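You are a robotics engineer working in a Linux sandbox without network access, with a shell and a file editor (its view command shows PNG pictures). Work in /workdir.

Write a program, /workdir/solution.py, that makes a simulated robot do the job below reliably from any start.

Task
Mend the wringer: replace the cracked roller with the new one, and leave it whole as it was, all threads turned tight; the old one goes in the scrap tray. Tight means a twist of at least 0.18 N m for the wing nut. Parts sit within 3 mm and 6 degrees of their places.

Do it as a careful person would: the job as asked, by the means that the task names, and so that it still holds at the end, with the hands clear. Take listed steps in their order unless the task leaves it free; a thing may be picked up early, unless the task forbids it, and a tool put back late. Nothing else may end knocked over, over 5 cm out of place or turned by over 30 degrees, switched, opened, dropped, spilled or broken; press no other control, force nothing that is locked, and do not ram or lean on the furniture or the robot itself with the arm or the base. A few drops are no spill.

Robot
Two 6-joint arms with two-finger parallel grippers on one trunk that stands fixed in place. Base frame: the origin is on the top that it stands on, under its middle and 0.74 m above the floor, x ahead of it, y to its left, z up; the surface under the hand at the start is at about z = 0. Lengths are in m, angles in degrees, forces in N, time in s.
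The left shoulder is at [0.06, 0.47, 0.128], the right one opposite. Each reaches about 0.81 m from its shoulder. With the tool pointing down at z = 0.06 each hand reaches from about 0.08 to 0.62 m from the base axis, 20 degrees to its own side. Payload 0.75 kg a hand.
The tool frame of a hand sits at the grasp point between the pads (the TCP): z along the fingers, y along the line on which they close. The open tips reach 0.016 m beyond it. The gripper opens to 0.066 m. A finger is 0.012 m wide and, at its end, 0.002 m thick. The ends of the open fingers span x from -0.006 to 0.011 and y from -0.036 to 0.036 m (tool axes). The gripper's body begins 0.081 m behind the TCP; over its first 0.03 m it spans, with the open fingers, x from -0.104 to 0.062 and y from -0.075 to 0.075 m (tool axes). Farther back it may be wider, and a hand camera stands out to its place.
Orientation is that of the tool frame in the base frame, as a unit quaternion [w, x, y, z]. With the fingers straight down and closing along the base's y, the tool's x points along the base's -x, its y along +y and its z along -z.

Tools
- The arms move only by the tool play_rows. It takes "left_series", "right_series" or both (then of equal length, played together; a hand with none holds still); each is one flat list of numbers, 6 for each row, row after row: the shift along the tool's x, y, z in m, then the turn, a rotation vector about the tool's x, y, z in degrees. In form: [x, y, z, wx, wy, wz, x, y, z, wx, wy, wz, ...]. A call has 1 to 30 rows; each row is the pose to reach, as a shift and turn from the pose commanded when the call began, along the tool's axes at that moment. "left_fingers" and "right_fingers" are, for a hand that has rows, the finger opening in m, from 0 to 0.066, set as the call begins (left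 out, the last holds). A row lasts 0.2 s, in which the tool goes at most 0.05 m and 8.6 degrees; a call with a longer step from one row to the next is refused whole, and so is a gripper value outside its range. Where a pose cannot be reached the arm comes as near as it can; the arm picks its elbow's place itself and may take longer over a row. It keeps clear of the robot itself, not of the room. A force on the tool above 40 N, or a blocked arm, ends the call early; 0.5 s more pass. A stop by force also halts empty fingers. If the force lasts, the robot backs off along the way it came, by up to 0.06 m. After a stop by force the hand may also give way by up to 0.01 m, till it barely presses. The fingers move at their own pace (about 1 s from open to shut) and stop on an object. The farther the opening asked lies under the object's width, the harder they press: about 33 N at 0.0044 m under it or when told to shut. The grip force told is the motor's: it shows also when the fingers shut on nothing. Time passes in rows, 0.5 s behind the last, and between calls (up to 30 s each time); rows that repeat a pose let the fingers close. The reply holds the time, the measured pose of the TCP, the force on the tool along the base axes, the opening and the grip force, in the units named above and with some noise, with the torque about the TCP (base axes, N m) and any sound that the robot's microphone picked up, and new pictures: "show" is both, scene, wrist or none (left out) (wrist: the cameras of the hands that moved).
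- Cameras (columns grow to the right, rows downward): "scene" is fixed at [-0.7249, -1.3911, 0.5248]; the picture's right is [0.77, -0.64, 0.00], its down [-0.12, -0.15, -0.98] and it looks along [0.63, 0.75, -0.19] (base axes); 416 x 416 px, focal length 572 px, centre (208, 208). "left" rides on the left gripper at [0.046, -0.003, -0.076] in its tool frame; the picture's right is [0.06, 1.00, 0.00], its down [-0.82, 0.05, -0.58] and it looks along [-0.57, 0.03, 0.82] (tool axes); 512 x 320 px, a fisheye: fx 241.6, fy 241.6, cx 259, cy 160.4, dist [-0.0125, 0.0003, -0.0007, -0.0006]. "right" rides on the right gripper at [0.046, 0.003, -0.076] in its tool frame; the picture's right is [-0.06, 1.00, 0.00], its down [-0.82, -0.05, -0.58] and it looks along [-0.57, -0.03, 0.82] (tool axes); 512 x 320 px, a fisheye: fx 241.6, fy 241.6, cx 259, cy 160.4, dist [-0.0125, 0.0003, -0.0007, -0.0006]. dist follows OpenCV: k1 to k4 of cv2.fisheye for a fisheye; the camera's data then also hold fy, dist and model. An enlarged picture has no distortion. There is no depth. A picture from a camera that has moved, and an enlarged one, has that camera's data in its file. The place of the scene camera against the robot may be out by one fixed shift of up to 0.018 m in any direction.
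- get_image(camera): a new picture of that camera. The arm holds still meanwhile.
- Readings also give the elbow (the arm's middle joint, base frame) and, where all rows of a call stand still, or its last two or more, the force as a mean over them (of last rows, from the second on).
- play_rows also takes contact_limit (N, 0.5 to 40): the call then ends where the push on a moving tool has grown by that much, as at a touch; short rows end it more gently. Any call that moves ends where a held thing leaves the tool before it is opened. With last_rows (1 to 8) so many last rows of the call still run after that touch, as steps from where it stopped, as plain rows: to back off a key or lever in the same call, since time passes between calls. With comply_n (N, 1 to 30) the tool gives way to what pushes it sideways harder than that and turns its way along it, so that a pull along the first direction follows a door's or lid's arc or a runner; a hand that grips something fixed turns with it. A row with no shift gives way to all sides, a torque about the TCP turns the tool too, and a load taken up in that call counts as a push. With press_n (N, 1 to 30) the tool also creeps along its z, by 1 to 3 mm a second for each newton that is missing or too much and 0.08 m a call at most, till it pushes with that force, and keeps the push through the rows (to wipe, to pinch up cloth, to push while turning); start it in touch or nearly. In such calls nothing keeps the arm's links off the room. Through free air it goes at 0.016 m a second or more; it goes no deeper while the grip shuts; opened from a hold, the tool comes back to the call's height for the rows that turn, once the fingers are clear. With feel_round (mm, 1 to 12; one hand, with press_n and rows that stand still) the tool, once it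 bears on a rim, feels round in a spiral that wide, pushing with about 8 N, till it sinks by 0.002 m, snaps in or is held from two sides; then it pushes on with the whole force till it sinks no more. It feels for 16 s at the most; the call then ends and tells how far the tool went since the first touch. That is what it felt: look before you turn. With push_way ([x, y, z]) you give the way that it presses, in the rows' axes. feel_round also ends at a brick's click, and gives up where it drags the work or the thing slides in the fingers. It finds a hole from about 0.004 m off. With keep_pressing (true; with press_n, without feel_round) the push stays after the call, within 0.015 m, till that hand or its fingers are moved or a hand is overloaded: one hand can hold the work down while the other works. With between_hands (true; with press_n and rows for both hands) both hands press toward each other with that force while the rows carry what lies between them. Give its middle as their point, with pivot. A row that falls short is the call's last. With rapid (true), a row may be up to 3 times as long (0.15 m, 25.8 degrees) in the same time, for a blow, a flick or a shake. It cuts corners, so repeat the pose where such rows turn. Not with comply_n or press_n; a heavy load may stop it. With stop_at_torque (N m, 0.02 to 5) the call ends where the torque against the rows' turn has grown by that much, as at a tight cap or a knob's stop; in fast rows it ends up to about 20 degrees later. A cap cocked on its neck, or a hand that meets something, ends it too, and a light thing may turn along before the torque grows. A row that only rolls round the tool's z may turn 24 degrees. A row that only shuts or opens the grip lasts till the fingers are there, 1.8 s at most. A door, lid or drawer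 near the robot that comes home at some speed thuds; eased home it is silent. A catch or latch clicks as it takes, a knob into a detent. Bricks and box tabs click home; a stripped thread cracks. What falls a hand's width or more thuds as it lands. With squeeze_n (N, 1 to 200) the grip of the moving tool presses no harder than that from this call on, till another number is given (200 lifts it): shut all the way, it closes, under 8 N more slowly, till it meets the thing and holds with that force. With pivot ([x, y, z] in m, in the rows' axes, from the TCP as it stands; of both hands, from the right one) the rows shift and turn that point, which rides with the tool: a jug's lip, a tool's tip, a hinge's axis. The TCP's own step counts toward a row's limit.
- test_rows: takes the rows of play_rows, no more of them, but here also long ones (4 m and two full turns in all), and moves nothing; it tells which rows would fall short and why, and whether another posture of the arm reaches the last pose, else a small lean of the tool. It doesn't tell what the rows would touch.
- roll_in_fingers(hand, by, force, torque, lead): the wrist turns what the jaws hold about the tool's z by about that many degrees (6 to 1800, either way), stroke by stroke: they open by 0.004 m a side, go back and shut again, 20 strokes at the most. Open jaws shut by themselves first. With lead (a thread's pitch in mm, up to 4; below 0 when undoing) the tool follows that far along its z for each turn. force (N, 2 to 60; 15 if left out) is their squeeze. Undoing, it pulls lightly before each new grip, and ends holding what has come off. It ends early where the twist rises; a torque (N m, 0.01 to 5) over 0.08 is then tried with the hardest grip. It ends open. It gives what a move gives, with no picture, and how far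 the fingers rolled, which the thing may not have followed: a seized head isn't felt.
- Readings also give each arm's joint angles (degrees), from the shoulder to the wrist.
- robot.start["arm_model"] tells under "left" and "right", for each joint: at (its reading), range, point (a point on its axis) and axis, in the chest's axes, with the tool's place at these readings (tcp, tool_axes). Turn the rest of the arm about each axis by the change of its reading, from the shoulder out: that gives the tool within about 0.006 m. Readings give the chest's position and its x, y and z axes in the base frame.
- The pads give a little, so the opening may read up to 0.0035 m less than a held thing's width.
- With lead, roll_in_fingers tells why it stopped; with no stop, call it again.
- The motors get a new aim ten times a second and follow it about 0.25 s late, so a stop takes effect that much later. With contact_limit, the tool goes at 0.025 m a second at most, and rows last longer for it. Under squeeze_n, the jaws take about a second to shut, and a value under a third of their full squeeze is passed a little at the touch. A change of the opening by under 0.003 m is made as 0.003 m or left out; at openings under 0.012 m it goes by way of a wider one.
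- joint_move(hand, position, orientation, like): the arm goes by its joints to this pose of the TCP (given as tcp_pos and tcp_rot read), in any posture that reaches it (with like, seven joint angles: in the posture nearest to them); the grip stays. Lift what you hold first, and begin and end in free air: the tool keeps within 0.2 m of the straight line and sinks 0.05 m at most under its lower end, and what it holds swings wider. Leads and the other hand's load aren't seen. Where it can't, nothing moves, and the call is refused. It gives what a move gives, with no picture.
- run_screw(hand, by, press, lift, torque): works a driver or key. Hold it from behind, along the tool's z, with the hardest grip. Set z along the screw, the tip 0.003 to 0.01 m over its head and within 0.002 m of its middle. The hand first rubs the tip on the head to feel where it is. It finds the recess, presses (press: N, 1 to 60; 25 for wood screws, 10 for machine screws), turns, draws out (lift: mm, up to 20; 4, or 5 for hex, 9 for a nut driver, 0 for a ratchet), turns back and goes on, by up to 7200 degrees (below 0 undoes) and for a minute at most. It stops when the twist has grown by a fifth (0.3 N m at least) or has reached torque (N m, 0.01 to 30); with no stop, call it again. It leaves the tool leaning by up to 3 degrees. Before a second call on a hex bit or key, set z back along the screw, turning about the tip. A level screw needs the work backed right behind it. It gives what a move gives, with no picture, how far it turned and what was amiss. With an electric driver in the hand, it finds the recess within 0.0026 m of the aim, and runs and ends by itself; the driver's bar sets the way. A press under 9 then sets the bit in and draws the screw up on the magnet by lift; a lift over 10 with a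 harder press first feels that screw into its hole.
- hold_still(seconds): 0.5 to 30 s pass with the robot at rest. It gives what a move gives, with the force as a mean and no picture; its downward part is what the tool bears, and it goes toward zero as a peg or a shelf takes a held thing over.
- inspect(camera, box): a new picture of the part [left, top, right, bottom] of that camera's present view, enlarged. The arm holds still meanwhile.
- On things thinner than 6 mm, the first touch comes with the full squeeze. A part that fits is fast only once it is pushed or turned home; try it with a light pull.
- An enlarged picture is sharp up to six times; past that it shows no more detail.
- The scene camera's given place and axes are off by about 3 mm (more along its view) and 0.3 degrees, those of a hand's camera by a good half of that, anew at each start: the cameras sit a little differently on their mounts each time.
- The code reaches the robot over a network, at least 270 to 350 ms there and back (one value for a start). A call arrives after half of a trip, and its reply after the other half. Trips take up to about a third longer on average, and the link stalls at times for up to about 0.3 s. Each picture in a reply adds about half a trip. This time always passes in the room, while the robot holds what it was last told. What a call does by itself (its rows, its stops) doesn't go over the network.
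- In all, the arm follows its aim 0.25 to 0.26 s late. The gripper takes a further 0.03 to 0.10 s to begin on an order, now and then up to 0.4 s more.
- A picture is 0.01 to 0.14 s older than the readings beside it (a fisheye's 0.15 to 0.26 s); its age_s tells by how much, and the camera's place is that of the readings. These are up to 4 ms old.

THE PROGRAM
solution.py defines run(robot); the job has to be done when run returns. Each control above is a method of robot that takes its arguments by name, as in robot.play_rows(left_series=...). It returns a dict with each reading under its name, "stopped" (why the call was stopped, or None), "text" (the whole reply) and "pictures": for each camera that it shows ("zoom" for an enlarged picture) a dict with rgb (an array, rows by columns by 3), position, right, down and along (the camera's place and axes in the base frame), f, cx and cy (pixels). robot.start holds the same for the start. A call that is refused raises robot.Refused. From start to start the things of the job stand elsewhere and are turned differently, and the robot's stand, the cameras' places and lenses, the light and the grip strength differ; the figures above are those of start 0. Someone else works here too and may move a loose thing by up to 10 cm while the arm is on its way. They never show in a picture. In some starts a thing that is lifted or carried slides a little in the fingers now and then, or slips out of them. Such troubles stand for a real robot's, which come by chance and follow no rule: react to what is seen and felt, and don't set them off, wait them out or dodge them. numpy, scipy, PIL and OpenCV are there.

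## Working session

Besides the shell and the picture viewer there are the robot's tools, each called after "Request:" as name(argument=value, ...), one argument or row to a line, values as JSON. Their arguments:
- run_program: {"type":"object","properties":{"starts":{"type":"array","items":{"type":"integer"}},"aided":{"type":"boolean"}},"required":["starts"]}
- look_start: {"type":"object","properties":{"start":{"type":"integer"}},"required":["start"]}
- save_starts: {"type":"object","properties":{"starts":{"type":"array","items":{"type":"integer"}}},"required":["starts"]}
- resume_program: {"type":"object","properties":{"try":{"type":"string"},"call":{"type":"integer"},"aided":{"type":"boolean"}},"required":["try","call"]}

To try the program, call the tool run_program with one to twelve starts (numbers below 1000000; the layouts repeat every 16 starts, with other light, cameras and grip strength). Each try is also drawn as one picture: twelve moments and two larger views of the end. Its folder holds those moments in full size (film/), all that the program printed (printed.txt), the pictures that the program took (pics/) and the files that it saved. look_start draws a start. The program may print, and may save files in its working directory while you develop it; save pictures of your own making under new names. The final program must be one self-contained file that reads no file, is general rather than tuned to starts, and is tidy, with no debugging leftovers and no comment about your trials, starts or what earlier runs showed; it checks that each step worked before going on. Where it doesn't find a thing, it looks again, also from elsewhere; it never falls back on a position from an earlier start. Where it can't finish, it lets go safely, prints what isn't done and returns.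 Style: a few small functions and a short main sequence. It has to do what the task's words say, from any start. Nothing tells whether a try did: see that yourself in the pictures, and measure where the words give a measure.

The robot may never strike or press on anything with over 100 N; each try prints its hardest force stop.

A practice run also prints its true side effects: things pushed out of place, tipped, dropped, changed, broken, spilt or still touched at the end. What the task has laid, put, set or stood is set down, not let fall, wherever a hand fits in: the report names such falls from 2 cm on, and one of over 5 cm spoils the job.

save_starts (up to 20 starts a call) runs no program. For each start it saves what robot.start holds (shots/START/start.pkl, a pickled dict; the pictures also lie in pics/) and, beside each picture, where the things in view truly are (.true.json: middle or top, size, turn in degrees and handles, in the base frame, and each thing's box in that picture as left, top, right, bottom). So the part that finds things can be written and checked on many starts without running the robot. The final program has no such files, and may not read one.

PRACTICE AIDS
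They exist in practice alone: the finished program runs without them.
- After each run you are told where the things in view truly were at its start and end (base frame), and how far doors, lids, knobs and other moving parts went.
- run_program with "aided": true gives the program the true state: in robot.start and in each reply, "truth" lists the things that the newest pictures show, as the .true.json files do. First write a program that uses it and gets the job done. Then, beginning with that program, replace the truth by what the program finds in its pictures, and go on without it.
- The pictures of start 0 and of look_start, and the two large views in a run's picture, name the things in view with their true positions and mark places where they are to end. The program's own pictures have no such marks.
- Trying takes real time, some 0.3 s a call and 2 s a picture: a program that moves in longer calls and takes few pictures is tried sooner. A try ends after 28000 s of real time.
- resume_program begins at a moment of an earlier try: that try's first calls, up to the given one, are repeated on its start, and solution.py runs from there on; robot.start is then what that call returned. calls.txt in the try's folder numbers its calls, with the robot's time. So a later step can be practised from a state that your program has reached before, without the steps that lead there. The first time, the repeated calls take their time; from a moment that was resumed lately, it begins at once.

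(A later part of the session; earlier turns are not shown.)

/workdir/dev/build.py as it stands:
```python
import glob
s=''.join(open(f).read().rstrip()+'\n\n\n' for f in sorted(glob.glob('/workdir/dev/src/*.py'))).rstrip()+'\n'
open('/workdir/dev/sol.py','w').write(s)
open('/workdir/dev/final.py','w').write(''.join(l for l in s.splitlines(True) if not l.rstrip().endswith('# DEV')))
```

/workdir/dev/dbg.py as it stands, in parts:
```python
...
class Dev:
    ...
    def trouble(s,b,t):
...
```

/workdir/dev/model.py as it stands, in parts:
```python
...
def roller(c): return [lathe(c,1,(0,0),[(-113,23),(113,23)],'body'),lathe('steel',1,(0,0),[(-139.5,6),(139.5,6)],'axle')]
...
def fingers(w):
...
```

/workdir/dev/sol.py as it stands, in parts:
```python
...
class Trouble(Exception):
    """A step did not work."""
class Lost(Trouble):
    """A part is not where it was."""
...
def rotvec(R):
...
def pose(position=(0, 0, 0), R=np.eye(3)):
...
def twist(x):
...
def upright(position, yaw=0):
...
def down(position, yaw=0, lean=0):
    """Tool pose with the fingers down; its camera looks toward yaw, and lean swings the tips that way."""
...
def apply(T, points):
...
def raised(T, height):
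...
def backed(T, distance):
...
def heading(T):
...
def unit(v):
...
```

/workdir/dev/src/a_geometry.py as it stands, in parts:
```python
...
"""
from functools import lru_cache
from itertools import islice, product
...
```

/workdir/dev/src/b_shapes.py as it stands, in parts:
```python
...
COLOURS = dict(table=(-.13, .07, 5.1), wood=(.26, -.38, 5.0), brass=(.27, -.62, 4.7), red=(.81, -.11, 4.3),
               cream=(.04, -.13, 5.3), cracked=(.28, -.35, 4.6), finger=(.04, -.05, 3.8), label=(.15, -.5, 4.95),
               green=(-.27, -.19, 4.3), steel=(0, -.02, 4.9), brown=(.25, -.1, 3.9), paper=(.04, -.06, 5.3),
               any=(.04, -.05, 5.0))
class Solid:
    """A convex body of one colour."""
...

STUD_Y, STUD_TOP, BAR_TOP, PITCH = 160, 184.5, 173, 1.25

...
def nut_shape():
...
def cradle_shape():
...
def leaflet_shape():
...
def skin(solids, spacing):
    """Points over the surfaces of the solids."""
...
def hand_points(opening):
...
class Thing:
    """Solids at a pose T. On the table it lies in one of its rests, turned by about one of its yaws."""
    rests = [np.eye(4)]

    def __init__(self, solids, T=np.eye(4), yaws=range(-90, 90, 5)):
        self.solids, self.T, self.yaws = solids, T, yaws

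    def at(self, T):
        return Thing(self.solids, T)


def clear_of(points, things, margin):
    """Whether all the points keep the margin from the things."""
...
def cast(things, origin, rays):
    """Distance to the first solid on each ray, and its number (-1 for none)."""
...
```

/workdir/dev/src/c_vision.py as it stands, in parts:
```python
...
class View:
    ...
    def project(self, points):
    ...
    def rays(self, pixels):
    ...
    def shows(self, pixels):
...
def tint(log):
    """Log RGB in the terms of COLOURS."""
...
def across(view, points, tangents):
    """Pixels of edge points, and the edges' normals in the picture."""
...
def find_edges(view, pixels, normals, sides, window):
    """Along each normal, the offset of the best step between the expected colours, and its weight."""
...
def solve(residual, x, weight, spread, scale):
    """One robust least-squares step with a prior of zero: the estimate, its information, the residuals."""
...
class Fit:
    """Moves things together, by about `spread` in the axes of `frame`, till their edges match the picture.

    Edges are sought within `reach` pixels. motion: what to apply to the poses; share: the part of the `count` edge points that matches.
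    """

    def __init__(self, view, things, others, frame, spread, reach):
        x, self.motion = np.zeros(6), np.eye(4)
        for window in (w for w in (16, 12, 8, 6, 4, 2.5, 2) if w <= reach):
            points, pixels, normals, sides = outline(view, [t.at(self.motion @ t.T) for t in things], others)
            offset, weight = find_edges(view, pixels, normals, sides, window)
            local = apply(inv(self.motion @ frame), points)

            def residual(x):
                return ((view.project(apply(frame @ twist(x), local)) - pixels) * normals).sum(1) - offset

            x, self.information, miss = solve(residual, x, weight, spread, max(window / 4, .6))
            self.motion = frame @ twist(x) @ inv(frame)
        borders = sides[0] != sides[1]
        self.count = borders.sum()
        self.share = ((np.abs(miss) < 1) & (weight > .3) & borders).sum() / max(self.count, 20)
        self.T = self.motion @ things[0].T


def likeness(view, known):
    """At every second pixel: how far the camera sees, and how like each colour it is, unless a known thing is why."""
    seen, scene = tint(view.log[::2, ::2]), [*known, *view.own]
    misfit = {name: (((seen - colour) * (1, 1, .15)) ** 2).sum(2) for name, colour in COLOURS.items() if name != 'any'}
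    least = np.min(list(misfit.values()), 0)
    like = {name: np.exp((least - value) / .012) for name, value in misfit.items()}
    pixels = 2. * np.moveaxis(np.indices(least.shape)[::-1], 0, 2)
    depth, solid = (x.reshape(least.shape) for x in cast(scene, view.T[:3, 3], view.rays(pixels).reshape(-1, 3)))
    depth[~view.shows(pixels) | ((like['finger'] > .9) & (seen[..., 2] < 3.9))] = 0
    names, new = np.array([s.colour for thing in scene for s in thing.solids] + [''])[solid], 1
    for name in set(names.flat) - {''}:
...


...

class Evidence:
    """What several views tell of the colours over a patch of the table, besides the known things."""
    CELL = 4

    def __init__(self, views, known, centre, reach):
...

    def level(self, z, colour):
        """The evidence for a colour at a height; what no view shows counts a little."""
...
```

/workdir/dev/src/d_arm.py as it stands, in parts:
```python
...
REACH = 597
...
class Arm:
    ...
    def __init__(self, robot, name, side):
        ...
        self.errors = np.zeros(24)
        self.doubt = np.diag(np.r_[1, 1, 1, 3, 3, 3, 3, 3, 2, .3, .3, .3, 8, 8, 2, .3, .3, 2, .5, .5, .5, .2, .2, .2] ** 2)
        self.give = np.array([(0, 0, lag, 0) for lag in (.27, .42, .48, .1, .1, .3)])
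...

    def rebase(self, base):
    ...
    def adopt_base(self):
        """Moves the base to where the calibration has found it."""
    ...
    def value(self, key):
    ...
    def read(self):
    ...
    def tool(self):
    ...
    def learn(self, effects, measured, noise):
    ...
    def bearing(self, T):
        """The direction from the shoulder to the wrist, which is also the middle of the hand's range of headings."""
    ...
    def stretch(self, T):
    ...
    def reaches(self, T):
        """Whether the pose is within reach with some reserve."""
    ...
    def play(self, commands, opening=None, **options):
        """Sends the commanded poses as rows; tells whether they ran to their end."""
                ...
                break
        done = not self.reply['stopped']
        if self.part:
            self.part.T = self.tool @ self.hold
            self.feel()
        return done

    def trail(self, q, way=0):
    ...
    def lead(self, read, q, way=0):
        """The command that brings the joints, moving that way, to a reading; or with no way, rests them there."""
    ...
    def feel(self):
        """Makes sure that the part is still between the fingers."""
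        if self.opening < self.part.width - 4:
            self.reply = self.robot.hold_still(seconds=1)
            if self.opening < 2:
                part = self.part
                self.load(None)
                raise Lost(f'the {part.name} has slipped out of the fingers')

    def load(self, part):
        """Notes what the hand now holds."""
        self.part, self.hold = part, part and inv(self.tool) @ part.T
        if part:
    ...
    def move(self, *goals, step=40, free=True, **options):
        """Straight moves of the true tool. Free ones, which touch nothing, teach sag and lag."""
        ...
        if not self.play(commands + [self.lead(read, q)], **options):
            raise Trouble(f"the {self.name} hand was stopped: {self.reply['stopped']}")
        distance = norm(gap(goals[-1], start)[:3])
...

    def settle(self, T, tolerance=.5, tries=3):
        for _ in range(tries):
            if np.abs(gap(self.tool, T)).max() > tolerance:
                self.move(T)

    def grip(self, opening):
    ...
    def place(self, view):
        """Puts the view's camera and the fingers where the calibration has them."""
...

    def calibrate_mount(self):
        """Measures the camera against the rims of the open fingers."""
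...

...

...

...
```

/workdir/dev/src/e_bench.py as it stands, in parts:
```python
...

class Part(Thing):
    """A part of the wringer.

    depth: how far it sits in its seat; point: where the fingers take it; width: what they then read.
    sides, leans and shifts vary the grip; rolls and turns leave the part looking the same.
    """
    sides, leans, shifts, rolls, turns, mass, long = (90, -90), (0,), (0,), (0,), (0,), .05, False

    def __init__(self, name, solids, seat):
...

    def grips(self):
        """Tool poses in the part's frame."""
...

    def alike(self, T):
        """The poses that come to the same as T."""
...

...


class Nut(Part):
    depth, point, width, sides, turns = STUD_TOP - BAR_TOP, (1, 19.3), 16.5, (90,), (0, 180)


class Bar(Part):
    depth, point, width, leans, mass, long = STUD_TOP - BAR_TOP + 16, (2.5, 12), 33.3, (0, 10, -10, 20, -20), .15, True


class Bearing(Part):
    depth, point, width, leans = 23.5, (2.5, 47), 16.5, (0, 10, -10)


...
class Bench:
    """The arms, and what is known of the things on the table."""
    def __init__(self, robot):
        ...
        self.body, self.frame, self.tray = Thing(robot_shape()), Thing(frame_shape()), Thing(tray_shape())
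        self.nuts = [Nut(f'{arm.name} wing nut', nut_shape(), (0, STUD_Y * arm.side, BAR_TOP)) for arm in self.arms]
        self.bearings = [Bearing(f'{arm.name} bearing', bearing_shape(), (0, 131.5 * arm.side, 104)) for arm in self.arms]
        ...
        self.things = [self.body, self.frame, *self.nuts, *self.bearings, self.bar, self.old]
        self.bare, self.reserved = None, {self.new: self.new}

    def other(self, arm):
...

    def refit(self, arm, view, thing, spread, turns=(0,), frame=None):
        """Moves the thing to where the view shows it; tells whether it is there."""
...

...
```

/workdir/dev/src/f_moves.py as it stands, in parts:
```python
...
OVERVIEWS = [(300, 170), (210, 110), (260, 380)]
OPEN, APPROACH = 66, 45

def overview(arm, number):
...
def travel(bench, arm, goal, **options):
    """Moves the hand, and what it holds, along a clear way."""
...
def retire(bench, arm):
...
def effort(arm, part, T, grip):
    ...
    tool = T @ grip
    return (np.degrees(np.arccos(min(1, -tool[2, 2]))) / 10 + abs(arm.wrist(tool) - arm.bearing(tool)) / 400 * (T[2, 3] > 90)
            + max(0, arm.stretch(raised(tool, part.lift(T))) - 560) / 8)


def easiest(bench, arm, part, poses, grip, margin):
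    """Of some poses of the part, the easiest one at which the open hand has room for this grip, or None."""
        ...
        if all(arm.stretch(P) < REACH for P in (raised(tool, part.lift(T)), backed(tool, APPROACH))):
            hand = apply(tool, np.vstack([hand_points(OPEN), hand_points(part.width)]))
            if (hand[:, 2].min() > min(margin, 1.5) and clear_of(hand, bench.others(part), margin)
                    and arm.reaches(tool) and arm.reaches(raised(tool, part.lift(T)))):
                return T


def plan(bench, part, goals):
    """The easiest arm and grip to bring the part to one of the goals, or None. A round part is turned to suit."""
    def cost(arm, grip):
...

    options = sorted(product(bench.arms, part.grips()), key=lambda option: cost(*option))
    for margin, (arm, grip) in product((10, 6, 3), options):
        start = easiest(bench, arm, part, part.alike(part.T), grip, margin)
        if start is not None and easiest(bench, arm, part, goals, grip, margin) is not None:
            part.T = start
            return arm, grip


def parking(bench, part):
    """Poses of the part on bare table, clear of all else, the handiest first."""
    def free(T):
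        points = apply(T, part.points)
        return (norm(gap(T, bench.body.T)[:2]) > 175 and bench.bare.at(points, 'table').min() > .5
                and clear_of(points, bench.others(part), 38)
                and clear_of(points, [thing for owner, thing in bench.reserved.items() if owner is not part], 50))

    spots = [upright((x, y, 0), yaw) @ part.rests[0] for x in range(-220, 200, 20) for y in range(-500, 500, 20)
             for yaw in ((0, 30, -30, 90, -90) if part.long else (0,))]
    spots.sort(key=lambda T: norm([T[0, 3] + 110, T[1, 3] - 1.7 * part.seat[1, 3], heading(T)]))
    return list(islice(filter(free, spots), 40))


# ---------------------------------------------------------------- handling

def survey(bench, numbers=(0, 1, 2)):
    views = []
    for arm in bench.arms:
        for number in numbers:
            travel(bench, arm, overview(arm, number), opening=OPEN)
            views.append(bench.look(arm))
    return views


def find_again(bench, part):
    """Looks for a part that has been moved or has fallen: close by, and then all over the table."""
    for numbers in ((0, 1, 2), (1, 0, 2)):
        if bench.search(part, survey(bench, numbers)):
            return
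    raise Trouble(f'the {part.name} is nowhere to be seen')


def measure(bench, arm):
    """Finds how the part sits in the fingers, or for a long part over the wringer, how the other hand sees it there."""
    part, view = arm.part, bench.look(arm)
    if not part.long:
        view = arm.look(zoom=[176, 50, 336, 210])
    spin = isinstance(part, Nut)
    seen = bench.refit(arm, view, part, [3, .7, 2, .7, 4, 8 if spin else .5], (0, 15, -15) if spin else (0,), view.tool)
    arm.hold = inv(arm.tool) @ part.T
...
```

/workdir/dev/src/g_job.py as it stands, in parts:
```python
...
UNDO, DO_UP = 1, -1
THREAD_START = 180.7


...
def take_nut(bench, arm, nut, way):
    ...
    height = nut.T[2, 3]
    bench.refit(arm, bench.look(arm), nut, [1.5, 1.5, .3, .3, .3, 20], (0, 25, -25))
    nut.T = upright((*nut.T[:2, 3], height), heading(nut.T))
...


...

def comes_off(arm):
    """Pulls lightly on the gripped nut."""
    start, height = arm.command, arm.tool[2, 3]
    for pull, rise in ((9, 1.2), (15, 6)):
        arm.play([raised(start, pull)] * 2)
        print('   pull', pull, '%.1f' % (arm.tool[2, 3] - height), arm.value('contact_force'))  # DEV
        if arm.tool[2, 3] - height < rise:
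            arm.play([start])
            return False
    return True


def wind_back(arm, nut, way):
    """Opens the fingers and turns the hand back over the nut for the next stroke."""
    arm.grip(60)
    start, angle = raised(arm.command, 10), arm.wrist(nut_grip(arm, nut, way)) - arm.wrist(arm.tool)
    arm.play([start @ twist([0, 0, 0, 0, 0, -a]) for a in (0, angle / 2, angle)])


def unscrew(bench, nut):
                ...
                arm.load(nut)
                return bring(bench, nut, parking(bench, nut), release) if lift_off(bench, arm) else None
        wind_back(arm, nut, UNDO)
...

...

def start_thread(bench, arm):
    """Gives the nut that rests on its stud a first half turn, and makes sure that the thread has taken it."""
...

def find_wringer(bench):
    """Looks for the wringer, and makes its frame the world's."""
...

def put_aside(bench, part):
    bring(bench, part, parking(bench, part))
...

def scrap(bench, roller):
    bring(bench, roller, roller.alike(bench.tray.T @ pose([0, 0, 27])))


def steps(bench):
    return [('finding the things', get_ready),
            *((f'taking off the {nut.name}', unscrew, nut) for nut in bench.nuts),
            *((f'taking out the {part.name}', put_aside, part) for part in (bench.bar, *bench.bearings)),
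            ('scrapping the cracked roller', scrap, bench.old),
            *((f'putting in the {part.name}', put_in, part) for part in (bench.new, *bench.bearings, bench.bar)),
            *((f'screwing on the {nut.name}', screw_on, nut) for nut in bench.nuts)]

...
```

```bash
cd /workdir/dev && python3 - <<'E'
import re
def sub(f,a,b,n=1):
    p='src/'+f; s=open(p).read(); assert s.count(a)>=1,(f,a[:60]); assert n==0 or s.count(a)==n,(f,a[:60],s.count(a)); open(p,'w').write(s.replace(a,b))
def between(f,a,b,new):
    p='src/'+f; s=open(p).read(); i=s.index(a); j=s.index(b,i) if b else len(s); open(p,'w').write(s[:i]+new+s[j:])
# ---- vision
sub('c_vision.py','''    Edges are sought within `reach` pixels. motion: what to apply to the poses; share: the part of the `count` edge points that matches.
''','''    Edges are sought within `reach` pixels. motion: what to apply to the poses; T: the first thing's new pose;
    share: the part of the `count` edge points that matches.
''')
between('c_vision.py','def likeness','class Evidence','''def finger_shift(view, tool, opening):
    """How far the camera sits off its place on the tool, going by the rims of the open fingers."""
    rim = np.array([[(15, 18.5, -20), (7.8, 2.9, 16)], [(-1.9, 0, 16), (-14.9, 3.6, -20)]]) + (0, opening / 2, 0)
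    lines = [(a * (1, s, 1), (b - a) * (1, s, 1), s) for a, b in rim for s in (1, -1)]
    points = np.array([a + d * t for a, d, _ in lines for t in np.linspace(.08, .92, 24)])
    tangents = np.repeat([-s * unit(d) for _, d, s in lines], 24, 0) @ tool[:3, :3].T
    sides, x = np.repeat([['any'], ['finger']], len(points), 1), np.zeros(3)
    for window in (12, 8, 5, 3, 2):
        pixels, normals = across(view, apply(tool, points - x), tangents)
        offset, weight = find_edges(view, pixels, normals, sides, window)

        def residual(x):
            return ((view.project(apply(tool, points - x)) - pixels) * normals).sum(1) - offset

        x = solve(residual, x, weight, [6, 6, 6], max(window / 4, .5))[0]
    return x


def likeness(view, known):
    """At every second pixel: how far the camera sees, and how like each colour it is, unless a known thing is why."""
    seen, scene = tint(view.log[::2, ::2]), [*known, *view.own]
    misfit = {name: (((seen - colour) * (1, 1, .15)) ** 2).sum(2) for name, colour in COLOURS.items() if name != 'any'}
    least = np.min(list(misfit.values()), 0)
    like = {name: np.exp((least - value) / .012) for name, value in misfit.items()}
    pixels = 2. * np.moveaxis(np.indices(least.shape)[::-1], 0, 2)
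    depth, solid = (x.reshape(least.shape) for x in cast(scene, view.T[:3, 3], view.rays(pixels).reshape(-1, 3)))
    depth[~view.shows(pixels) | ((like['finger'] > .9) & (seen[..., 2] < 3.9))] = 0
    like['any'] = (1 - like['table']) * ~ndimage.binary_dilation(solid >= 0, iterations=2)
    names, new = np.array([s.colour for thing in scene for s in thing.solids] + [''])[solid], 1
    for name in set(names.flat) - {''}:
        new = new * (1 - like[name] * ndimage.binary_dilation(names == name, iterations=2))
    return np.float32(np.minimum(depth, 3000)), {name: np.float32(value * new) for name, value in like.items()}


def marks(thing):
    """Well spread points just under the thing's surface and on the table round it, and their colours.

    The small parts shine, so any colour but the table's will do for them.
    """
    solids = [s for s in thing.solids if s.colour not in ('steel', 'label') and s.extent.min() > .5]
    points = [s.middle + (skin([s], max(norm(s.extent) / 12, 2)) - s.middle) * np.maximum(1 - 3 / s.extent, .4) for s in solids]
    colours = np.repeat([s.colour for s in solids], [len(p) for p in points])
    points, above = apply(thing.T, np.vstack(points)), np.array([0, 0, 500])
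    first = cast([Thing(solids, thing.T)], above, unit(points - above))[1]
    shown, small = np.array([s.colour for s in solids])[first] == colours, np.ptp(points) < 100
    points, colours, distance, chosen = points[shown], np.where(small, 'any', colours[shown]), np.inf, [0]
    while len(chosen) < (20 if small else 60):
        distance = np.minimum(distance, norm(points - points[chosen[-1]], axis=1))
        chosen.append(distance.argmax())
    low, high = points.min(0) - 14, points.max(0) + 14
    ring = [(low + (high - low) * (i / 4, j / 4, 0)) * (1, 1, 0) for i, j in product(range(5), repeat=2) if {i, j} & {0, 4}]
    return np.vstack([points[chosen], ring]), [*colours[chosen], *['table'] * len(ring)]


''')
# ---- arm
sub('d_arm.py','.3, .3, .3, 8, 8, 2, .3, .3, 2,','.3, .3, .3, 20, 20, 2, .3, .3, 3,')
sub('d_arm.py','''        if self.part:
            self.part.T = self.tool @ self.hold
            self.feel()
        return done
''','''        if self.part:
            self.part.T = self.tool @ self.hold
            self.feel()
        return not stopped
''')
sub('d_arm.py','''        done = not self.reply['stopped']
''','''        stopped = self.reply['stopped']
''')
sub('d_arm.py','''        if self.opening < self.part.width - 4:
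            self.reply = self.robot.hold_still(seconds=1)
            if self.opening < 2:
                part = self.part
                self.load(None)
                raise Lost(f'the {part.name} has slipped out of the fingers')
''','''        part = self.part
        if self.opening < part.width - 4:
            self.reply = self.robot.hold_still(seconds=1)
            if self.opening < 2:
                self.load(None)
                raise Lost(f'the {part.name} has slipped out of the fingers')
''')
sub('d_arm.py','''            raise Trouble(f"the {self.name} hand was stopped: {self.reply['stopped']}")''','''            raise Trouble(f'the {self.name} hand was stopped on its way')''')
sub('d_arm.py','''        for _ in range(tries):
            if np.abs(gap(self.tool, T)).max() > tolerance:
                self.move(T)
''','''        """Comes down to T till it is there; the joints' friction then acts the same way each time."""
        for _ in range(tries):
            if np.abs(gap(self.tool, T)).max() > tolerance:
                self.move(raised(T, 5), T)
''')
between('d_arm.py','    def calibrate_mount',None,'''    def calibrate_mount(self, views):
        shift = np.median([finger_shift(view, view.T @ inv(self.mount), self.opening) for view in views], 0)
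        print('   mount', self.name, np.array([finger_shift(view, view.T @ inv(self.mount), self.opening) for view in views]).round(1).tolist())  # DEV
        self.learn(np.eye(24)[6:9], shift - self.errors[6:9], np.diag([.1, .1, .3]))

    def calibrate(self, view, known, others):
        """Corrects the arm by where the view shows the known things; tells whether it found them."""
        effects = self.effects(view.read, self.q, camera=True)
        spread = 2 * np.sqrt(np.diag(effects @ self.doubt @ effects.T)) + [1, 1, 1, .3, .3, .3]
        for reach in (6, 16):
            fit = Fit(view, known, others, pose(view.tool[:3, 3]), spread, reach)
            if fit.share > .7 and spread[:3].max() < 5:
                break
        print('   cal', self.name, reach, gap(inv(fit.motion) @ view.tool, view.tool), '%.2f %d' % (fit.share, fit.count))  # DEV
        if fit.share < .55 or fit.count < 60:
            return False
        noise = inv(fit.information) + np.diag([.04] * 3 + [.005] * 3)
        self.learn(effects, gap(inv(fit.motion) @ view.tool, view.tool), noise)
        self.place(view)
        return True
''')
# ---- bench
between('e_bench.py','class Part','    def grips','''OPEN = 66


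class Part(Thing):
    """A part of the wringer.

    depth: how far it sits in its seat; point: where the fingers take it; width: what they then read.
    sides, leans and shifts vary the grip; rolls and turns leave the part looking the same.
    """
    sides, leans, shifts, rolls, turns, mass, long = (90, -90), (0,), (0,), (0,), (0,), .05, False

    def __init__(self, name, solids, seat):
        super().__init__(solids, pose(seat))
        self.name, self.seat, self.points, self.opening = name, self.T, skin(solids, 8), min(OPEN, self.width + 28)
        self.rests, self.perches = [pose([0, 0, -self.points[:, 2].min()])], [self.seat]

    @property
    def fitted(self):
        return on_wringer(self.T)

''')
sub('e_bench.py','OPEN = 66\n\n\n','''OPEN = 66


def on_wringer(T):
    return T[2, 3] > 90


''')
sub('e_bench.py','(T[2, 3] > 90)','on_wringer(T)')
sub('e_bench.py','''    depth, point, width, sides, turns = STUD_TOP - BAR_TOP, (1, 19.3), 16.5, (90,), (0, 180)
''','''    depth, point, width, sides, turns = STUD_TOP - BAR_TOP, (1, 19.3), 16.5, (90,), (0, 180)

    def __init__(self, name, y):
        super().__init__(name, nut_shape(), (0, y, BAR_TOP))
        self.perches = [upright((0, y, THREAD_START), yaw) for yaw in range(0, 180, 20)]
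''')
sub('e_bench.py',"Nut(f'{arm.name} wing nut', nut_shape(), (0, STUD_Y * arm.side, BAR_TOP))","Nut(f'{arm.name} wing nut', STUD_Y * arm.side)")
sub('b_shapes.py','STUD_Y, STUD_TOP, BAR_TOP, PITCH = 160, 184.5, 173, 1.25','STUD_Y, STUD_TOP, THREAD_START, BAR_TOP, PITCH = 160, 184.5, 180.7, 173, 1.25')
sub('b_shapes.py','''    """Solids at a pose T. On the table it lies in one of its rests, turned by about one of its yaws."""
    rests = [np.eye(4)]
''','''    """Solids at a pose T. Left alone, it lies on the table in one of its rests, turned by about one of its yaws,
    or on the wringer at one of its perches."""
    name, rests, perches = 'thing', [np.eye(4)], []
''')
sub('e_bench.py','''        self.bare, self.reserved = None, {self.new: self.new}
''','''        self.tray.name, self.bare, self.reserved = 'scrap tray', None, {self.new: self.new}
''')
between('e_bench.py','    def refit',None,'''    def refit(self, arm, view, thing, spread, guesses=(np.zeros(6),), frame=None):
        """Moves the thing to where the view shows it, starting from guessed motions; tells whether it is there."""
        frame, around, best = thing.T if frame is None else frame, self.around(arm, thing), None
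        for guess in guesses:
            fit = Fit(view, [thing.at(frame @ twist(guess) @ inv(frame) @ thing.T)], around, frame, spread, 12)
            if best is None or fit.share > best.share + .05:
                best = fit
            if best.share > .72:
                break
        print('   fit', thing.name, gap(best.T, thing.T), '%.2f %d' % (best.share, best.count))  # DEV
        DEV.fit(self, arm, view, thing, best)  # DEV
        if best.share > .45:
            thing.T = best.T
        return best.share > .45

    def search(self, thing, views, centre=(50, 0), reach=(340, 640)):
        """Moves the thing to where the views show it, on a patch of the table or a perch; tells whether it is there."""
        others, best = self.others(thing), 0
        for T in Evidence(views, others, centre, reach).best(thing, 8) + thing.perches:
            fits = [Fit(view, [thing.at(T)], others, pose(T[:3, 3]), [12, 12, 3, 1, 1, 8], 12) for view in views]
            scores = [fit.count * (fit.share - .45) for fit in fits]
            print('     try', T[:3, 3], round(heading(T)), [(int(f.count), round(float(f.share), 2)) for f in fits])  # DEV
            if sum(scores) > best:
                best, thing.T = sum(scores), fits[np.argmax(scores)].T
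        print('   search', thing.name, best, thing.T[:3, 3], heading(thing.T))  # DEV
        return best > 0
''')
# ---- moves
sub('f_moves.py','OPEN, APPROACH = 66, 45','APPROACH = 45')
sub('f_moves.py',"/ 400 * (T[2, 3] > 90)","/ 400 * on_wringer(T)")
sub('f_moves.py','''            hand = apply(tool, np.vstack([hand_points(OPEN), hand_points(part.width)]))
            if (hand[:, 2].min() > min(margin, 1.5) and clear_of(hand, bench.others(part), margin)
''','''            hand = apply(tool, np.vstack([hand_points(part.opening), hand_points(part.width)]))
            table = min(0, apply(T, part.points)[:, 2].min())
            if (hand[:, 2].min() > table + min(margin, 1.5) and clear_of(hand, bench.others(part), margin)
''')
sub('f_moves.py','product((10, 6, 3), options)','product((10, 6, 3, 0), options)')
between('f_moves.py','def parking',None,'''def parking(bench, part):
    """Poses of the part on bare table, clear of all else, the handiest first."""
    def free(T):
        points = apply(T, part.points)
        return (norm(gap(T, bench.body.T)[:2]) > 175 and bench.bare.at(points, 'table').min() > .35
                and 240 < min(arm.stretch(down(T[:3, 3])) for arm in bench.arms) < REACH - 20
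                and clear_of(points, bench.others(part), margin) and clear_of(points, reserved, margin + 12))

    reserved = [thing for owner, thing in bench.reserved.items() if owner is not part]
    spots = [upright((x, y, 0), yaw) @ part.rests[0] for x in range(-220, 200, 20) for y in range(-500, 500, 20)
             for yaw in ((0, 30, -30, 90, -90) if part.long else (0,))]
    spots.sort(key=lambda T: norm([T[0, 3] + 110, T[1, 3] - 1.7 * part.seat[1, 3], heading(T)]))
    for margin in (38, 28, 18):
        found = list(islice(filter(free, spots), 40))
        if len(found) > 2:
            return found
    raise Trouble(f'there is no room for the {part.name}')


# ---------------------------------------------------------------- looking

SPINS = [(0, 0, 0, 0, 0, spin) for spin in (0, 22, -22)]
TILTS, SLIDES = (0, 9, -9, 18, -18), (0, 6)


def survey(bench):
    """Views of the whole table."""
    views = []
    for arm, number in product(bench.arms, range(len(OVERVIEWS))):
        travel(bench, arm, overview(arm, number), opening=OPEN)
        views.append(bench.look(arm))
    return views


def glance(bench, T):
    """Two crossed views from over a place."""
    arm = min(bench.arms, key=lambda arm: arm.stretch(down(T[:3, 3])))
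    retire(bench, bench.other(arm))
    views, around = [], bench.around(arm)
    for turn in (-45, 45):
        for back, z in product(np.linspace(0, .5, 6), (200, 250, 290)):
            x, y, _ = T[:3, 3] + back * (overview(arm, 0)[:3, 3] - T[:3, 3])
            post = down((x, y, z), arm.bearing(down(T[:3, 3])) + turn, -10)
            if arm.reaches(post) and clear_of(apply(post, hand_points(OPEN)), around, 40):
                travel(bench, arm, post, opening=OPEN)
                views.append(bench.look(arm))
                break
    return views


def find_again(bench, thing):
    """Looks for a thing that may have been moved or have fallen: close by, and then all over the table."""
    last = thing.T
    if bench.search(thing, glance(bench, last), last[:2, 3], (280, 280)):
        return
    if not bench.search(thing, survey(bench)):
        raise Trouble(f'the {thing.name} is nowhere to be seen')
    bench.search(thing, glance(bench, thing.T), thing.T[:2, 3], (280, 280))


def measure(bench, arm):
    """Finds how the part sits in the fingers; tells whether it saw that."""
    part, view = arm.part, bench.look(arm)
    if part.long:
        guesses = [(x, 0, z, 0, tilt, 0) for z in SLIDES for tilt in TILTS for x in (0, 10, -10)]
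        seen = bench.refit(arm, view, part, [3, .7, 2, .7, 4, .5], guesses, view.tool)
    else:
        guesses = [(0, 0, z, 0, tilt, spin) for z in SLIDES for tilt in TILTS for spin in (0, 15, -15)]
        seen = bench.refit(arm, view, part, [3, .7, 2, .7, 4, 6], guesses, view.tool)
        bench.refit(arm, arm.look(zoom=[176, 50, 336, 210]), part, [1.5, .5, 1, .5, 2, 8], frame=view.tool)
    arm.hold = inv(arm.tool) @ part.T
    return seen


def watch(bench, arm):
    """Has the other hand look at the end of a long part over the wringer; tells whether it saw it."""
    helper, part = bench.other(arm), arm.part
    post = down((-15, 215 * helper.side, part.seat[2, 3] + 100 if part is bench.bar else 235), 0, 6)
    if np.abs(gap(helper.tool, post)).max() > 15:
        travel(bench, helper, post)
    guesses = [(0, y, z, 0, 0, 0) for z in (0, 8, -8) for y in (0, 8, -8)]
    seen = bench.refit(helper, bench.look(helper), part, [2, 4, 1.5, 1.5, .2, .7], guesses, pose(part.T[:3, 3]))
    arm.hold = inv(arm.tool) @ part.T
    return seen


# ---------------------------------------------------------------- handling

def shut_on(arm, part, T):
    """Goes in to the tool pose T and shuts the fingers on the part."""
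    arm.move(backed(T, 6), step=10)
    arm.move(T, step=4)
    arm.settle(T, .8, 2)
    error = gap(arm.tool, T)  # DEV
    arm.grip(0)
    print('   shut', part.name, error, arm.opening, arm.value('contact_force'))  # DEV
    if abs(arm.opening - part.width) > 3.5:
        back_off(arm, part.opening)
        raise Lost(f'the fingers did not get the {part.name}')
    arm.load(part)
    arm.hold[1, 3] = 0


def lift(bench, arm):
    start, height = arm.tool, arm.part.lift(arm.part.T)
    arm.move(raised(start, height / 2), step=5, free=False)
    arm.move(raised(start, height), step=5)
    measure(bench, arm)


def fetch(bench, part, goals):
    """Picks the part up so that it can go to one of the goals."""
    for _ in range(3):
        arm, grip = plan(bench, part, goals)
        print('  plan', part.name, arm.name, 'shift %.0f lean %.0f' % (grip[1, 3], np.degrees(np.arcsin(grip[1, 2]))), rotvec(part.T[:3, :3]).round())  # DEV
        retire(bench, bench.other(arm))
        travel(bench, arm, backed(part.T @ grip, APPROACH), opening=part.opening)
        expected, view = part.T, bench.look(arm)
        if not part.fitted and not bench.refit(arm, view, part, [4, 4, 2, 1.5 * part.long + .2, .2, 6], SPINS):
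            raise Lost(f'the {part.name} is not where it was')
        if np.abs(gap(part.T, expected)).max() < 7:
            shut_on(arm, part, part.T @ grip)
            lift(bench, arm)
            return arm
    raise Lost(f'the {part.name} keeps moving')


def lower(arm, T, start):
    """Lowers the hand from a height over the tool pose T till it bears on something."""
    for height in (*np.linspace(start, 0, int(start / 8) + 2)[1:], -3, -5, -7, -9, -11, -14):
        arm.move(raised(T, height), step=3, free=False)
        print('   lower %.1f' % height, gap(arm.tool, raised(T, height))[:3], arm.value('contact_force'))  # DEV
        if gap(arm.tool, T)[2] - height > (5.5 if height >= 0 else 4) + 6 * arm.part.mass:
            return


def set_down(bench, arm, goals):
    """Brings the held part to rest at one of the goals."""
    part = arm.part
    choices = (easiest(bench, arm, part, goals, inv(arm.hold), margin) for margin in (10, 6, 3, -2))
    goal = next((T for T in choices if T is not None), None)
    if goal is None:
        raise Trouble(f'the {arm.name} hand has nowhere to put the {part.name}')
    fitting = on_wringer(goal)
    entrance = part.depth + part.seat[2, 3] - goal[2, 3] if fitting else 0
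    aim = pose([0, np.sign(goal[1, 3]) * part.chamfer * fitting, 0]) @ goal
    travel(bench, arm, raised(aim, entrance + 14) @ inv(arm.hold))
    for look in (measure, watch, watch) if fitting and part.long else (measure, measure) if fitting else (measure,):
        if not look(bench, arm) and fitting:
            raise Trouble(f'the {part.name} cannot be made out in the hand')
        arm.settle(raised(aim, entrance + 7) @ inv(arm.hold), .6 if fitting else 2)
    lower(arm, aim @ inv(arm.hold), entrance + 7)
    print('  set down', part.name, gap(part.T, goal))  # DEV
    if fitting and part.long:
        watch(bench, arm)
    if not (np.abs(gap(part.T, goal)) < ((3, 3.5, 3, 3, 3, 6) if fitting else 10)).all():
        print('  off by', gap(part.T, goal))  # DEV
        arm.move(raised(aim, entrance + 14) @ inv(arm.hold), step=5, free=False)
        raise Trouble(f'the {part.name} did not go home')


def back_off(arm, opening):
    arm.grip(opening)
    arm.move(backed(arm.tool, APPROACH), step=10)


def release(bench, arm):
    """Lets go of the part and makes sure that it stays."""
    part = arm.part
    arm.load(None)
    arm.play([arm.lead(arm.read, arm.q)])
    back_off(arm, part.opening)
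    view = bench.look(arm)
    if not bench.refit(arm, view, part, [1, 2, 1, .3, .3, 2] if part.fitted else [4, 4, 1, .3, .3, 8]) and not part.fitted:
        raise Lost(f'the {part.name} did not stay where it was put')


def bring(bench, part, goals, finish=release):
    """Takes the part to one of the goals. Where three tries have failed, it is put down and taken anew."""
    for attempt in range(1, 16):
        try:
            again = attempt % 4 == 0
            places = parking(bench, part) if again else goals
            arm = next((arm for arm in bench.arms if arm.part is part), None) or fetch(bench, part, places)
            set_down(bench, arm, places)
            if not again:
                return finish(bench, arm)
            release(bench, arm)
        except Lost as trouble:
            print(trouble)
            DEV.trouble(bench, trouble)  # DEV
            find_again(bench, part)
            if not part.fitted and any(norm(gap(part.T, goal)[:3]) < 35 for goal in goals):
                return
        except Trouble as trouble:
            print(trouble)
            DEV.trouble(bench, trouble)  # DEV
    raise Trouble(f'the {part.name} could not be moved')
''')
sub('f_moves.py','''to one of the goals, or None. A round part is turned to suit."""''','''to one of the goals. A round part is turned to suit."""''')
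sub('f_moves.py','''            part.T = start
            return arm, grip
''','''            part.T = start
            return arm, grip
    raise Trouble(f'no hand can move the {part.name}')
''')
sub('e_bench.py','''    sides, leans, shifts, rolls, turns, mass, long = (90, -90), (0,), (0,), (0,), (0,), .05, False
''','''    sides, leans, shifts, rolls, turns = (90, -90), (0,), (0,), (0,), (0,)
    chamfer, mass, long = 0, .05, False
''')
sub('e_bench.py','''    depth: how far it sits in its seat; point''','''    depth: how far it sits in its seat; chamfer: how far outward the seat's mouth lies;
    point''')
sub('e_bench.py','depth, point, width, leans = 23.5, (2.5, 47), 16.5, (0, 10, -10)','depth, chamfer, point, width, leans = 23.5, .6, (2.5, 47), 16.5, (0, 10, -10)')
# ---- job
sub('g_job.py','THREAD_START = 180.7\n','')
sub('g_job.py','[1.5, 1.5, .3, .3, .3, 20], (0, 25, -25))','[1.5, 1.5, .3, .3, .3, 20], SPINS)')
between('g_job.py','def comes_off','def wind_back','''def comes_off(arm):
    """Pulls lightly on the gripped nut; one that is on its thread holds the hand back."""
    start, height = arm.command, arm.tool[2, 3]
    for pull, rise in ((8, .8), (14, 5)):
        if not arm.play([raised(start, pull)] * 2):
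            return False
        print('   pull', pull, '%.1f' % (arm.tool[2, 3] - height), arm.value('contact_force'))  # DEV
        if arm.tool[2, 3] - height < rise or arm.value('contact_force')[2] < -8:
            arm.play([start])
            return False
    return True


''')
between('g_job.py','''                return bring(bench, nut, parking''','def start_thread','''                return put_aside(bench, nut)
        wind_back(arm, nut, UNDO)
    raise Trouble(f'the {nut.name} does not come off')


''')
sub('g_job.py','''                arm.grip(60)
                return arm.move(backed(arm.tool, APPROACH), step=10)
''','''                return back_off(arm, 60)
''')
between('g_job.py','def find_wringer','def put_aside','''def find_wringer(bench, arm):
    """Looks for the wringer, and makes its frame the arm's world."""
    whole = Thing([Solid(s.colour, apply(t.T, s.points)) for t in (bench.frame, bench.bar, bench.old) for s in t.solids],
                  yaws=range(-60, 61, 4))
    for number in range(len(OVERVIEWS)):
        arm.move(overview(arm, number), opening=OPEN)
        view = arm.look()
        for T in Evidence([view], [bench.body], (350, 0), (330, 600)).best(whole, 3):
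            fit = Fit(view, [whole.at(T)], [], pose(view.tool[:3, 3]), [15, 15, 8, 4, 4, 6], 16)
            print('wringer', arm.name, T[:3, 3], heading(T), fit.T[:3, 3], '%.2f %d' % (fit.share, fit.count))  # DEV
            if fit.share > .65 and fit.count > 300:
                return arm.rebase(inv(T))
    raise Trouble(f'the {arm.name} camera does not find the wringer')


def calibrate(bench, arm):
    """Calibrates the arm by several views of the wringer and of its own fingers."""
    y, known, views, seen = STUD_Y * arm.side, [bench.frame, bench.bar, bench.old], [], 0
    for T in (arm.tool, down((-40, y, 270)), down((0, y, 235), -90 * arm.side), down((0, y, 235), 180), down((0, y, 235))):
        arm.move(T)
        views.append(arm.look())
        seen += arm.calibrate(views[-1], known, bench.around(arm, *known))
    if seen < 3:
        raise Trouble(f'the {arm.name} camera does not make out the wringer')
    arm.calibrate_mount(views)
    arm.adopt_base()


def get_ready(bench):
    """Calibrates the arms on the wringer and finds the loose things."""
    for arm in bench.arms:
        arm.move(overview(arm, 2), opening=OPEN)
    for arm in bench.arms:
        bench.body.T = arm.base
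        find_wringer(bench, arm)
        bench.body.T = arm.base
        bench.other(arm)
        calibrate(bench, arm)
        arm.move(overview(arm, 2))
    bench.body.T = bench.arms[0].base
    views = survey(bench)
    for thing in (Thing(leaflet_shape(), yaws=range(-40, 41, 3)), bench.tray, Thing(cradle_shape()), bench.new):
        if bench.search(thing, views) or bench.search(thing, views + survey(bench)):
            bench.things.append(thing)
    if bench.tray not in bench.things or bench.new not in bench.things:
        raise Trouble('the scrap tray or the new roller is nowhere to be seen')
    bench.bare = Evidence(views, [bench.body], (0, 0), (420, 700))
    bench.bare.level(0, 'table')  # DEV
    bench.bare.maps = []  # DEV
    bench.reserved[bench.bar] = bench.bar.at(parking(bench, bench.bar)[0])


''')
between('g_job.py','def scrap','def steps','''def scrap(bench, roller):
    for _ in range(4):
        find_again(bench, bench.tray)
        inside = bench.tray.T @ pose([0, 0, 27])
        if norm(gap(roller.T, inside)[:3]) < 35:
            return
        bring(bench, roller, roller.alike(inside))
    raise Trouble(f'the {roller.name} is not in the tray')


''')
E
sed -n '/^def get_ready/,/^def put_aside/p' src/g_job.py | head -16
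```

```text
def get_ready(bench):
    """Calibrates the arms on the wringer and finds the loose things."""
    for arm in bench.arms:
        arm.move(overview(arm, 2), opening=OPEN)
    for arm in bench.arms:
        bench.body.T = arm.base
        find_wringer(bench, arm)
        bench.body.T = arm.base
        bench.other(arm)
        calibrate(bench, arm)
        arm.move(overview(arm, 2))
    bench.body.T = bench.arms[0].base
    views = survey(bench)
    for thing in (Thing(leaflet_shape(), yaws=range(-40, 41, 3)), bench.tray, Thing(cradle_shape()), bench.new):
        if bench.search(thing, views) or bench.search(thing, views + survey(bench)):
            bench.things.append(thing)
```

```bash
cd /workdir/dev && cat > ed.py <<'E'
def sub(f,a,b,n=1):
    p='/workdir/dev/src/'+f; s=open(p).read(); assert s.count(a)>=1,(f,a[:60]); assert n==0 or s.count(a)==n,(f,a[:60],s.count(a)); open(p,'w').write(s.replace(a,b))
def between(f,a,b,new):
    p='/workdir/dev/src/'+f; s=open(p).read(); i=s.index(a); j=s.index(b,i) if b else len(s); open(p,'w').write(s[:i]+new+s[j:])
E
python3 - <<'E'
from ed import *
sub('g_job.py','''        bench.body.T = arm.base
        find_wringer(bench, arm)
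        bench.body.T = arm.base
        bench.other(arm)
        calibrate''','''        find_wringer(bench, arm)
        calibrate''')
sub('g_job.py','''        seen += arm.calibrate(views[-1], known, bench.around(arm, *known))
''','''        seen += arm.calibrate(views[-1], known, bench.nuts + bench.bearings)
        arm.adopt_base()
''')
sub('g_job.py','''    arm.calibrate_mount(views)
    arm.adopt_base()
''','''    arm.calibrate_mount(views)
''')
sub('e_bench.py','''centre=(50, 0), reach=(340, 640)):
        """Moves the thing to where the views show it, on a patch of the table or a perch; tells whether it is there."""''','''guesses=(), centre=(50, 0), reach=(340, 640)):
        """Moves the thing to where the views show it, at a guess or on a patch of the table; tells whether it is there."""''')
sub('e_bench.py','''for T in Evidence(views, others, centre, reach).best(thing, 8) + thing.perches:''','''for T in (*guesses, *Evidence(views, others, centre, reach).best(thing, 8)):''')
between('f_moves.py','def find_again','def measure','''def find_again(bench, thing):
    """Looks for a thing that may have been moved or have fallen: close by, and then all over the table."""
    def close_by():
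        return bench.search(thing, glance(bench, thing.T), (thing.T, *thing.perches), thing.T[:2, 3], (280, 280))

    if not (close_by() or bench.search(thing, survey(bench)) and close_by()):
        raise Trouble(f'the {thing.name} is nowhere to be seen')


''')
between('g_job.py','def steps',None,'''def inspect_work(bench):
    """Takes the hands away, and makes sure that every part is in its place."""
    views = [(arm, view) for arm in bench.arms for view in glance(bench, bench.nuts[bench.arms.index(arm)].T)]
    for part in (bench.new, *bench.bearings, bench.bar, *bench.nuts):
        fits = [Fit(view, [part], bench.others(part), part.T, [2, 2, 2, 1, 1, 10], 6) for _, view in views]
        print('   final', part.name, [(int(f.count), round(float(f.share), 2), (f.T - part.seat)[:3, 3].round(1).tolist()) for f in fits])  # DEV


def steps(bench):
    return [('finding the things', get_ready),
            *((f'taking off the {nut.name}', unscrew, nut) for nut in bench.nuts),
            *((f'taking out the {part.name}', put_aside, part) for part in (bench.bar, *bench.bearings)),
            ('scrapping the cracked roller', scrap, bench.old),
            *((f'putting in the {part.name}', put_in, part) for part in (bench.new, *bench.bearings, bench.bar)),
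            *((f'screwing on the {nut.name}', screw_on, nut) for nut in bench.nuts),
            ('checking the work', inspect_work)]


def withdraw(bench, arm):
    """Puts down what the hand still holds, and takes the hand away."""
    if arm.part:
        with suppress(Trouble):
            set_down(bench, arm, parking(bench, arm.part))
    if arm.part:
        with suppress(Trouble):
            lower(arm, raised(arm.tool, -arm.part.T[2, 3]), arm.part.T[2, 3])
            release(bench, arm)
    with suppress(Trouble):
        if arm.opening < 40:
            back_off(arm, OPEN)
        retire(bench, arm)


def run(robot):
    bench = Bench(robot)
    todo = steps(bench)
    try:
        while todo:
            name, action, *arguments = todo[0]
            action(bench, *arguments)
            print('done:', todo.pop(0)[0])
    except (Trouble, robot.Refused) as trouble:
        print(f'{trouble}; not done:', ', '.join(name for name, *_ in todo))
    for arm in bench.arms:
        withdraw(bench, arm)
''')
sub('a_geometry.py','from functools import lru_cache','from contextlib import suppress\nfrom functools import lru_cache')
E
python3 build.py; cat mock.py | head -60; cat /workdir/solution.py
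```

```text
from dbg import *
import pickle,sys,io,contextlib,traceback
from truth import truth
class Fake:
    class Refused(Exception): pass
    def __init__(s,st): s.start=st; s.r=dict(st); s.rows=0; s.r['stopped']=None
    def play_rows(s,**kw):
        r=dict(s.r); r['stopped']=None
        for a in s.b.arms:
            if a.name+'_series' in kw:
                q=np.array(r[a.name+'_joint angles'])[Chain.JOINTS]; s.rows+=len(kw[a.name+'_series'])//6+2.5
                for row in np.reshape(kw[a.name+'_series'],(-1,6)):
                    T=a.command@twist(row*[1e3,1e3,1e3,1,1,1]); q=a.chain.inverse(T,q)
                    if (np.abs(q-a.chain.range.mean(1))>np.ptp(a.chain.range,axis=1)/2).any(): print('RANGE',a.name,q)
                B=inv(a.base)@T; r[a.name+'_tcp_pos']=B[:3,3]/1000; r[a.name+'_tcp_rot']=np.roll(Rotation.from_matrix(B[:3,:3]).as_quat(),1); r[a.name+'_joint angles']=np.insert(q,2,0)
                if a.name+'_fingers' in kw:
                    w=kw[a.name+'_fingers']
                    if w==0: w=min((t for t in s.b.things if isinstance(t,Part)),key=lambda t:norm(apply(t.T,(0,0,t.point[1]))-T[:3,3])).width/1000
                    r[a.name+'_grip_width']=w
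        s.r=r; return r
class Bare:
    def __init__(s,base): s.B=inv(base)
    def at(s,P,c): P=apply(s.B,P); return 1.*((abs(P[:,1])<570)&(P[:,0]>60)&(P[:,0]<700))
def make(s):
    st=pickle.load(open(f'/workdir/shots/{s}/start.pkl','rb')); f=Fake(st); f.b=b=Bench(f); T={t['name']:t for t in truth(s)}
    c=np.array(T['pressure bar']['centre'])*1000; base=pose([-c[0],-c[1],0]); b.body.T=base; b.bare=Bare(base)
    for a in b.arms: a.rebase(base); a.give*=0
    def P(n,z=0,d=90): t=T[n]; return upright(apply(base,np.array(t['centre'])*1000)-(0,0,z),wrap(t['yaw']+d,180))
    b.new.T=P('new roller'); b.tray.T=P('scrap tray',15,0)
    b.things+=[b.new,b.tray,Thing(cradle_shape(),P('roller cradle',21)),Thing(leaflet_shape(),P('wringer leaflet',133))]
    class V: tool=np.eye(4)
    b.look=lambda arm:V; b.refit=lambda *a,**k:True
    for a in b.arms: a.look=lambda **k:V; a.move(overview(a,2))
    b.reserved.update({b.bar:b.bar.at(T) for T in parking(b,b.bar)[:1]}); return b
def low(arm,T,*a): arm.move(T); return 0
sol.lower=low
real=sol.stroke
def stroke(arm,nut,way):
    for a in [arm]: a.nut=nut
    if way<0 and nut.T[2,3]<173.1: return False
    real(arm,nut,way); return True
sol.stroke=stroke; sol.comes_off=lambda arm: arm.part is None and arm.nut.T[2,3]>180.5
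def dry(b,verbose=False):
    out=[]; f=io.StringIO()
    with contextlib.redirect_stdout(f):
        try:
            for name,action,*args in steps(b)[1:]:
                t=time.time(); print('##',name); action(b,*args); print('## at',args[0].T[:3,3].round(),round(heading(args[0].T)),'%.1fs'%(time.time()-t))
        except Exception: traceback.print_exc(file=f)
    return f.getvalue().splitlines()
if __name__=='__main__':
    for s in map(int,sys.argv[2:]):
        t=time.time(); b=make(s); L=dry(b); print('=====',s,'%.0fs'%(time.time()-t),'robot %.0f s'%(b.arms[0].robot.rows*.2))
        for l in L:
            if sys.argv[1]=='v' and (l[0]!=' ' or 'plan' in l or 'Error' in l or 'File' in l) or l[0] not in ' #' or 'File' in l: print(l[:150])
import sys; sys.path.insert(0,'/workdir/dev')
from dbg import *
def run(robot):
    drive(robot)
```

```bash
cd /workdir/dev && python3 - <<'E'
s=open('mock.py').read()
s=s.replace("sol.lower=low\n","sol.lower=low\nsol.find_again=lambda b,t: glance(b,t.T) if len(glance(b,t.T))==2 else print('FEW GLANCES')\n").replace("steps(b)[1:]:","steps(b)[1:-1]:").replace("        except Exception: traceback","            for n in b.nuts: sol.find_again(b,n)\n        except Exception: traceback")
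open('mock.py','w').write(s)
E
(python3 mock.py q 0 1 2 3 4 5 6 7 > /tmp/m1.txt 2>&1 & python3 mock.py q 8 9 10 11 12 13 14 15 > /tmp/m2.txt 2>&1; wait); cat /tmp/m1.txt /tmp/m2.txt | cut -c1-150 | uniq -c | head -60
```

```text
      1 ===== 0 26s robot 800 s
      1 ===== 1 22s robot 801 s
      1 ===== 2 28s robot 804 s
      1 RANGE left [ 62.73  31.77  31.47  -2.97 126.47 -15.42]
      1 RANGE left [ 63.44  32.09  30.9   -1.35 126.98  -6.96]
      1 RANGE left [ 64.13  32.24  30.63   0.31 127.17   1.54]
      1 RANGE left [ 64.82  32.18  30.73   1.96 127.    10.04]
      1 RANGE left [ 65.53  31.85  31.32   3.56 126.41  18.5 ]
      1 RANGE left [ 66.33  31.91  31.23   3.73 126.38  19.4 ]
      1 RANGE left [ 65.52  32.2   30.71   2.12 126.97  10.83]
      1 RANGE left [ 64.73  32.3   30.53   0.45 127.21   2.22]
      1 RANGE left [ 63.93  32.16  30.78  -1.24 127.05  -6.4 ]
      1 RANGE left [ 63.13  31.82  31.38  -2.89 126.55 -14.98]
      1 RANGE left [ 62.73  31.77  31.47  -2.97 126.47 -15.42]
      1 RANGE left [ 63.44  32.09  30.9   -1.35 126.98  -6.96]
      1 RANGE left [ 64.13  32.24  30.63   0.31 127.17   1.54]
      1 RANGE left [ 64.82  32.18  30.73   1.96 127.    10.04]
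      1 RANGE left [ 65.53  31.85  31.32   3.56 126.41  18.5 ]
      1 ===== 3 27s robot 800 s
      1 RANGE left [ 62.72  31.77  31.49  -2.97 126.45 -15.42]
      1 RANGE left [ 63.42  32.1   30.91  -1.36 126.96  -6.96]
      1 RANGE left [ 64.11  32.25  30.63   0.3  127.16   1.54]
      1 RANGE left [ 64.81  32.19  30.73   1.96 126.99  10.04]
      1 RANGE left [ 65.52  31.87  31.31   3.56 126.41  18.51]
      1 RANGE left [ 66.31  31.93  31.21   3.73 126.38  19.4 ]
      1 RANGE left [ 65.51  32.21  30.7    2.12 126.96  10.83]
      1 RANGE left [ 64.71  32.31  30.53   0.44 127.2    2.22]
      1 RANGE left [ 63.92  32.16  30.79  -1.25 127.04  -6.4 ]
      1 RANGE left [ 63.12  31.82  31.39  -2.89 126.53 -14.98]
      1 RANGE left [ 62.72  31.77  31.49  -2.97 126.45 -15.42]
      1 RANGE left [ 63.42  32.1   30.91  -1.36 126.96  -6.96]
      1 RANGE left [ 64.11  32.25  30.63   0.3  127.16   1.54]
      1 RANGE left [ 64.81  32.19  30.73   1.96 126.99  10.04]
      1 RANGE left [ 65.52  31.87  31.31   3.56 126.41  18.51]
      1 ===== 4 4s robot 100 s
      1 the left hand has nowhere to put the left wing nut
      1 !! at call None
      1 the left hand has nowhere to put the left wing nut
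      1 !! at call None
      1 the left hand has nowhere to put the left wing nut
      1 !! at call None
      1 the left hand has nowhere to put the left wing nut
      1 !! at call None
      1 the left hand has nowhere to put the left wing nut
      1 !! at call None
      1 the left hand has nowhere to put the left wing nut
      1 !! at call None
      1 the left hand has nowhere to put the left wing nut
      1 !! at call None
      1 the left hand has nowhere to put the left wing nut
      1 !! at call None
      1 the left hand has nowhere to put the left wing nut
      1 !! at call None
      1 the left hand has nowhere to put the left wing nut
      1 !! at call None
      1 the left hand has nowhere to put the left wing nut
      1 !! at call None
      1 the left hand has nowhere to put the left wing nut
      1 !! at call None
      1 the left hand has nowhere to put the left wing nut
```

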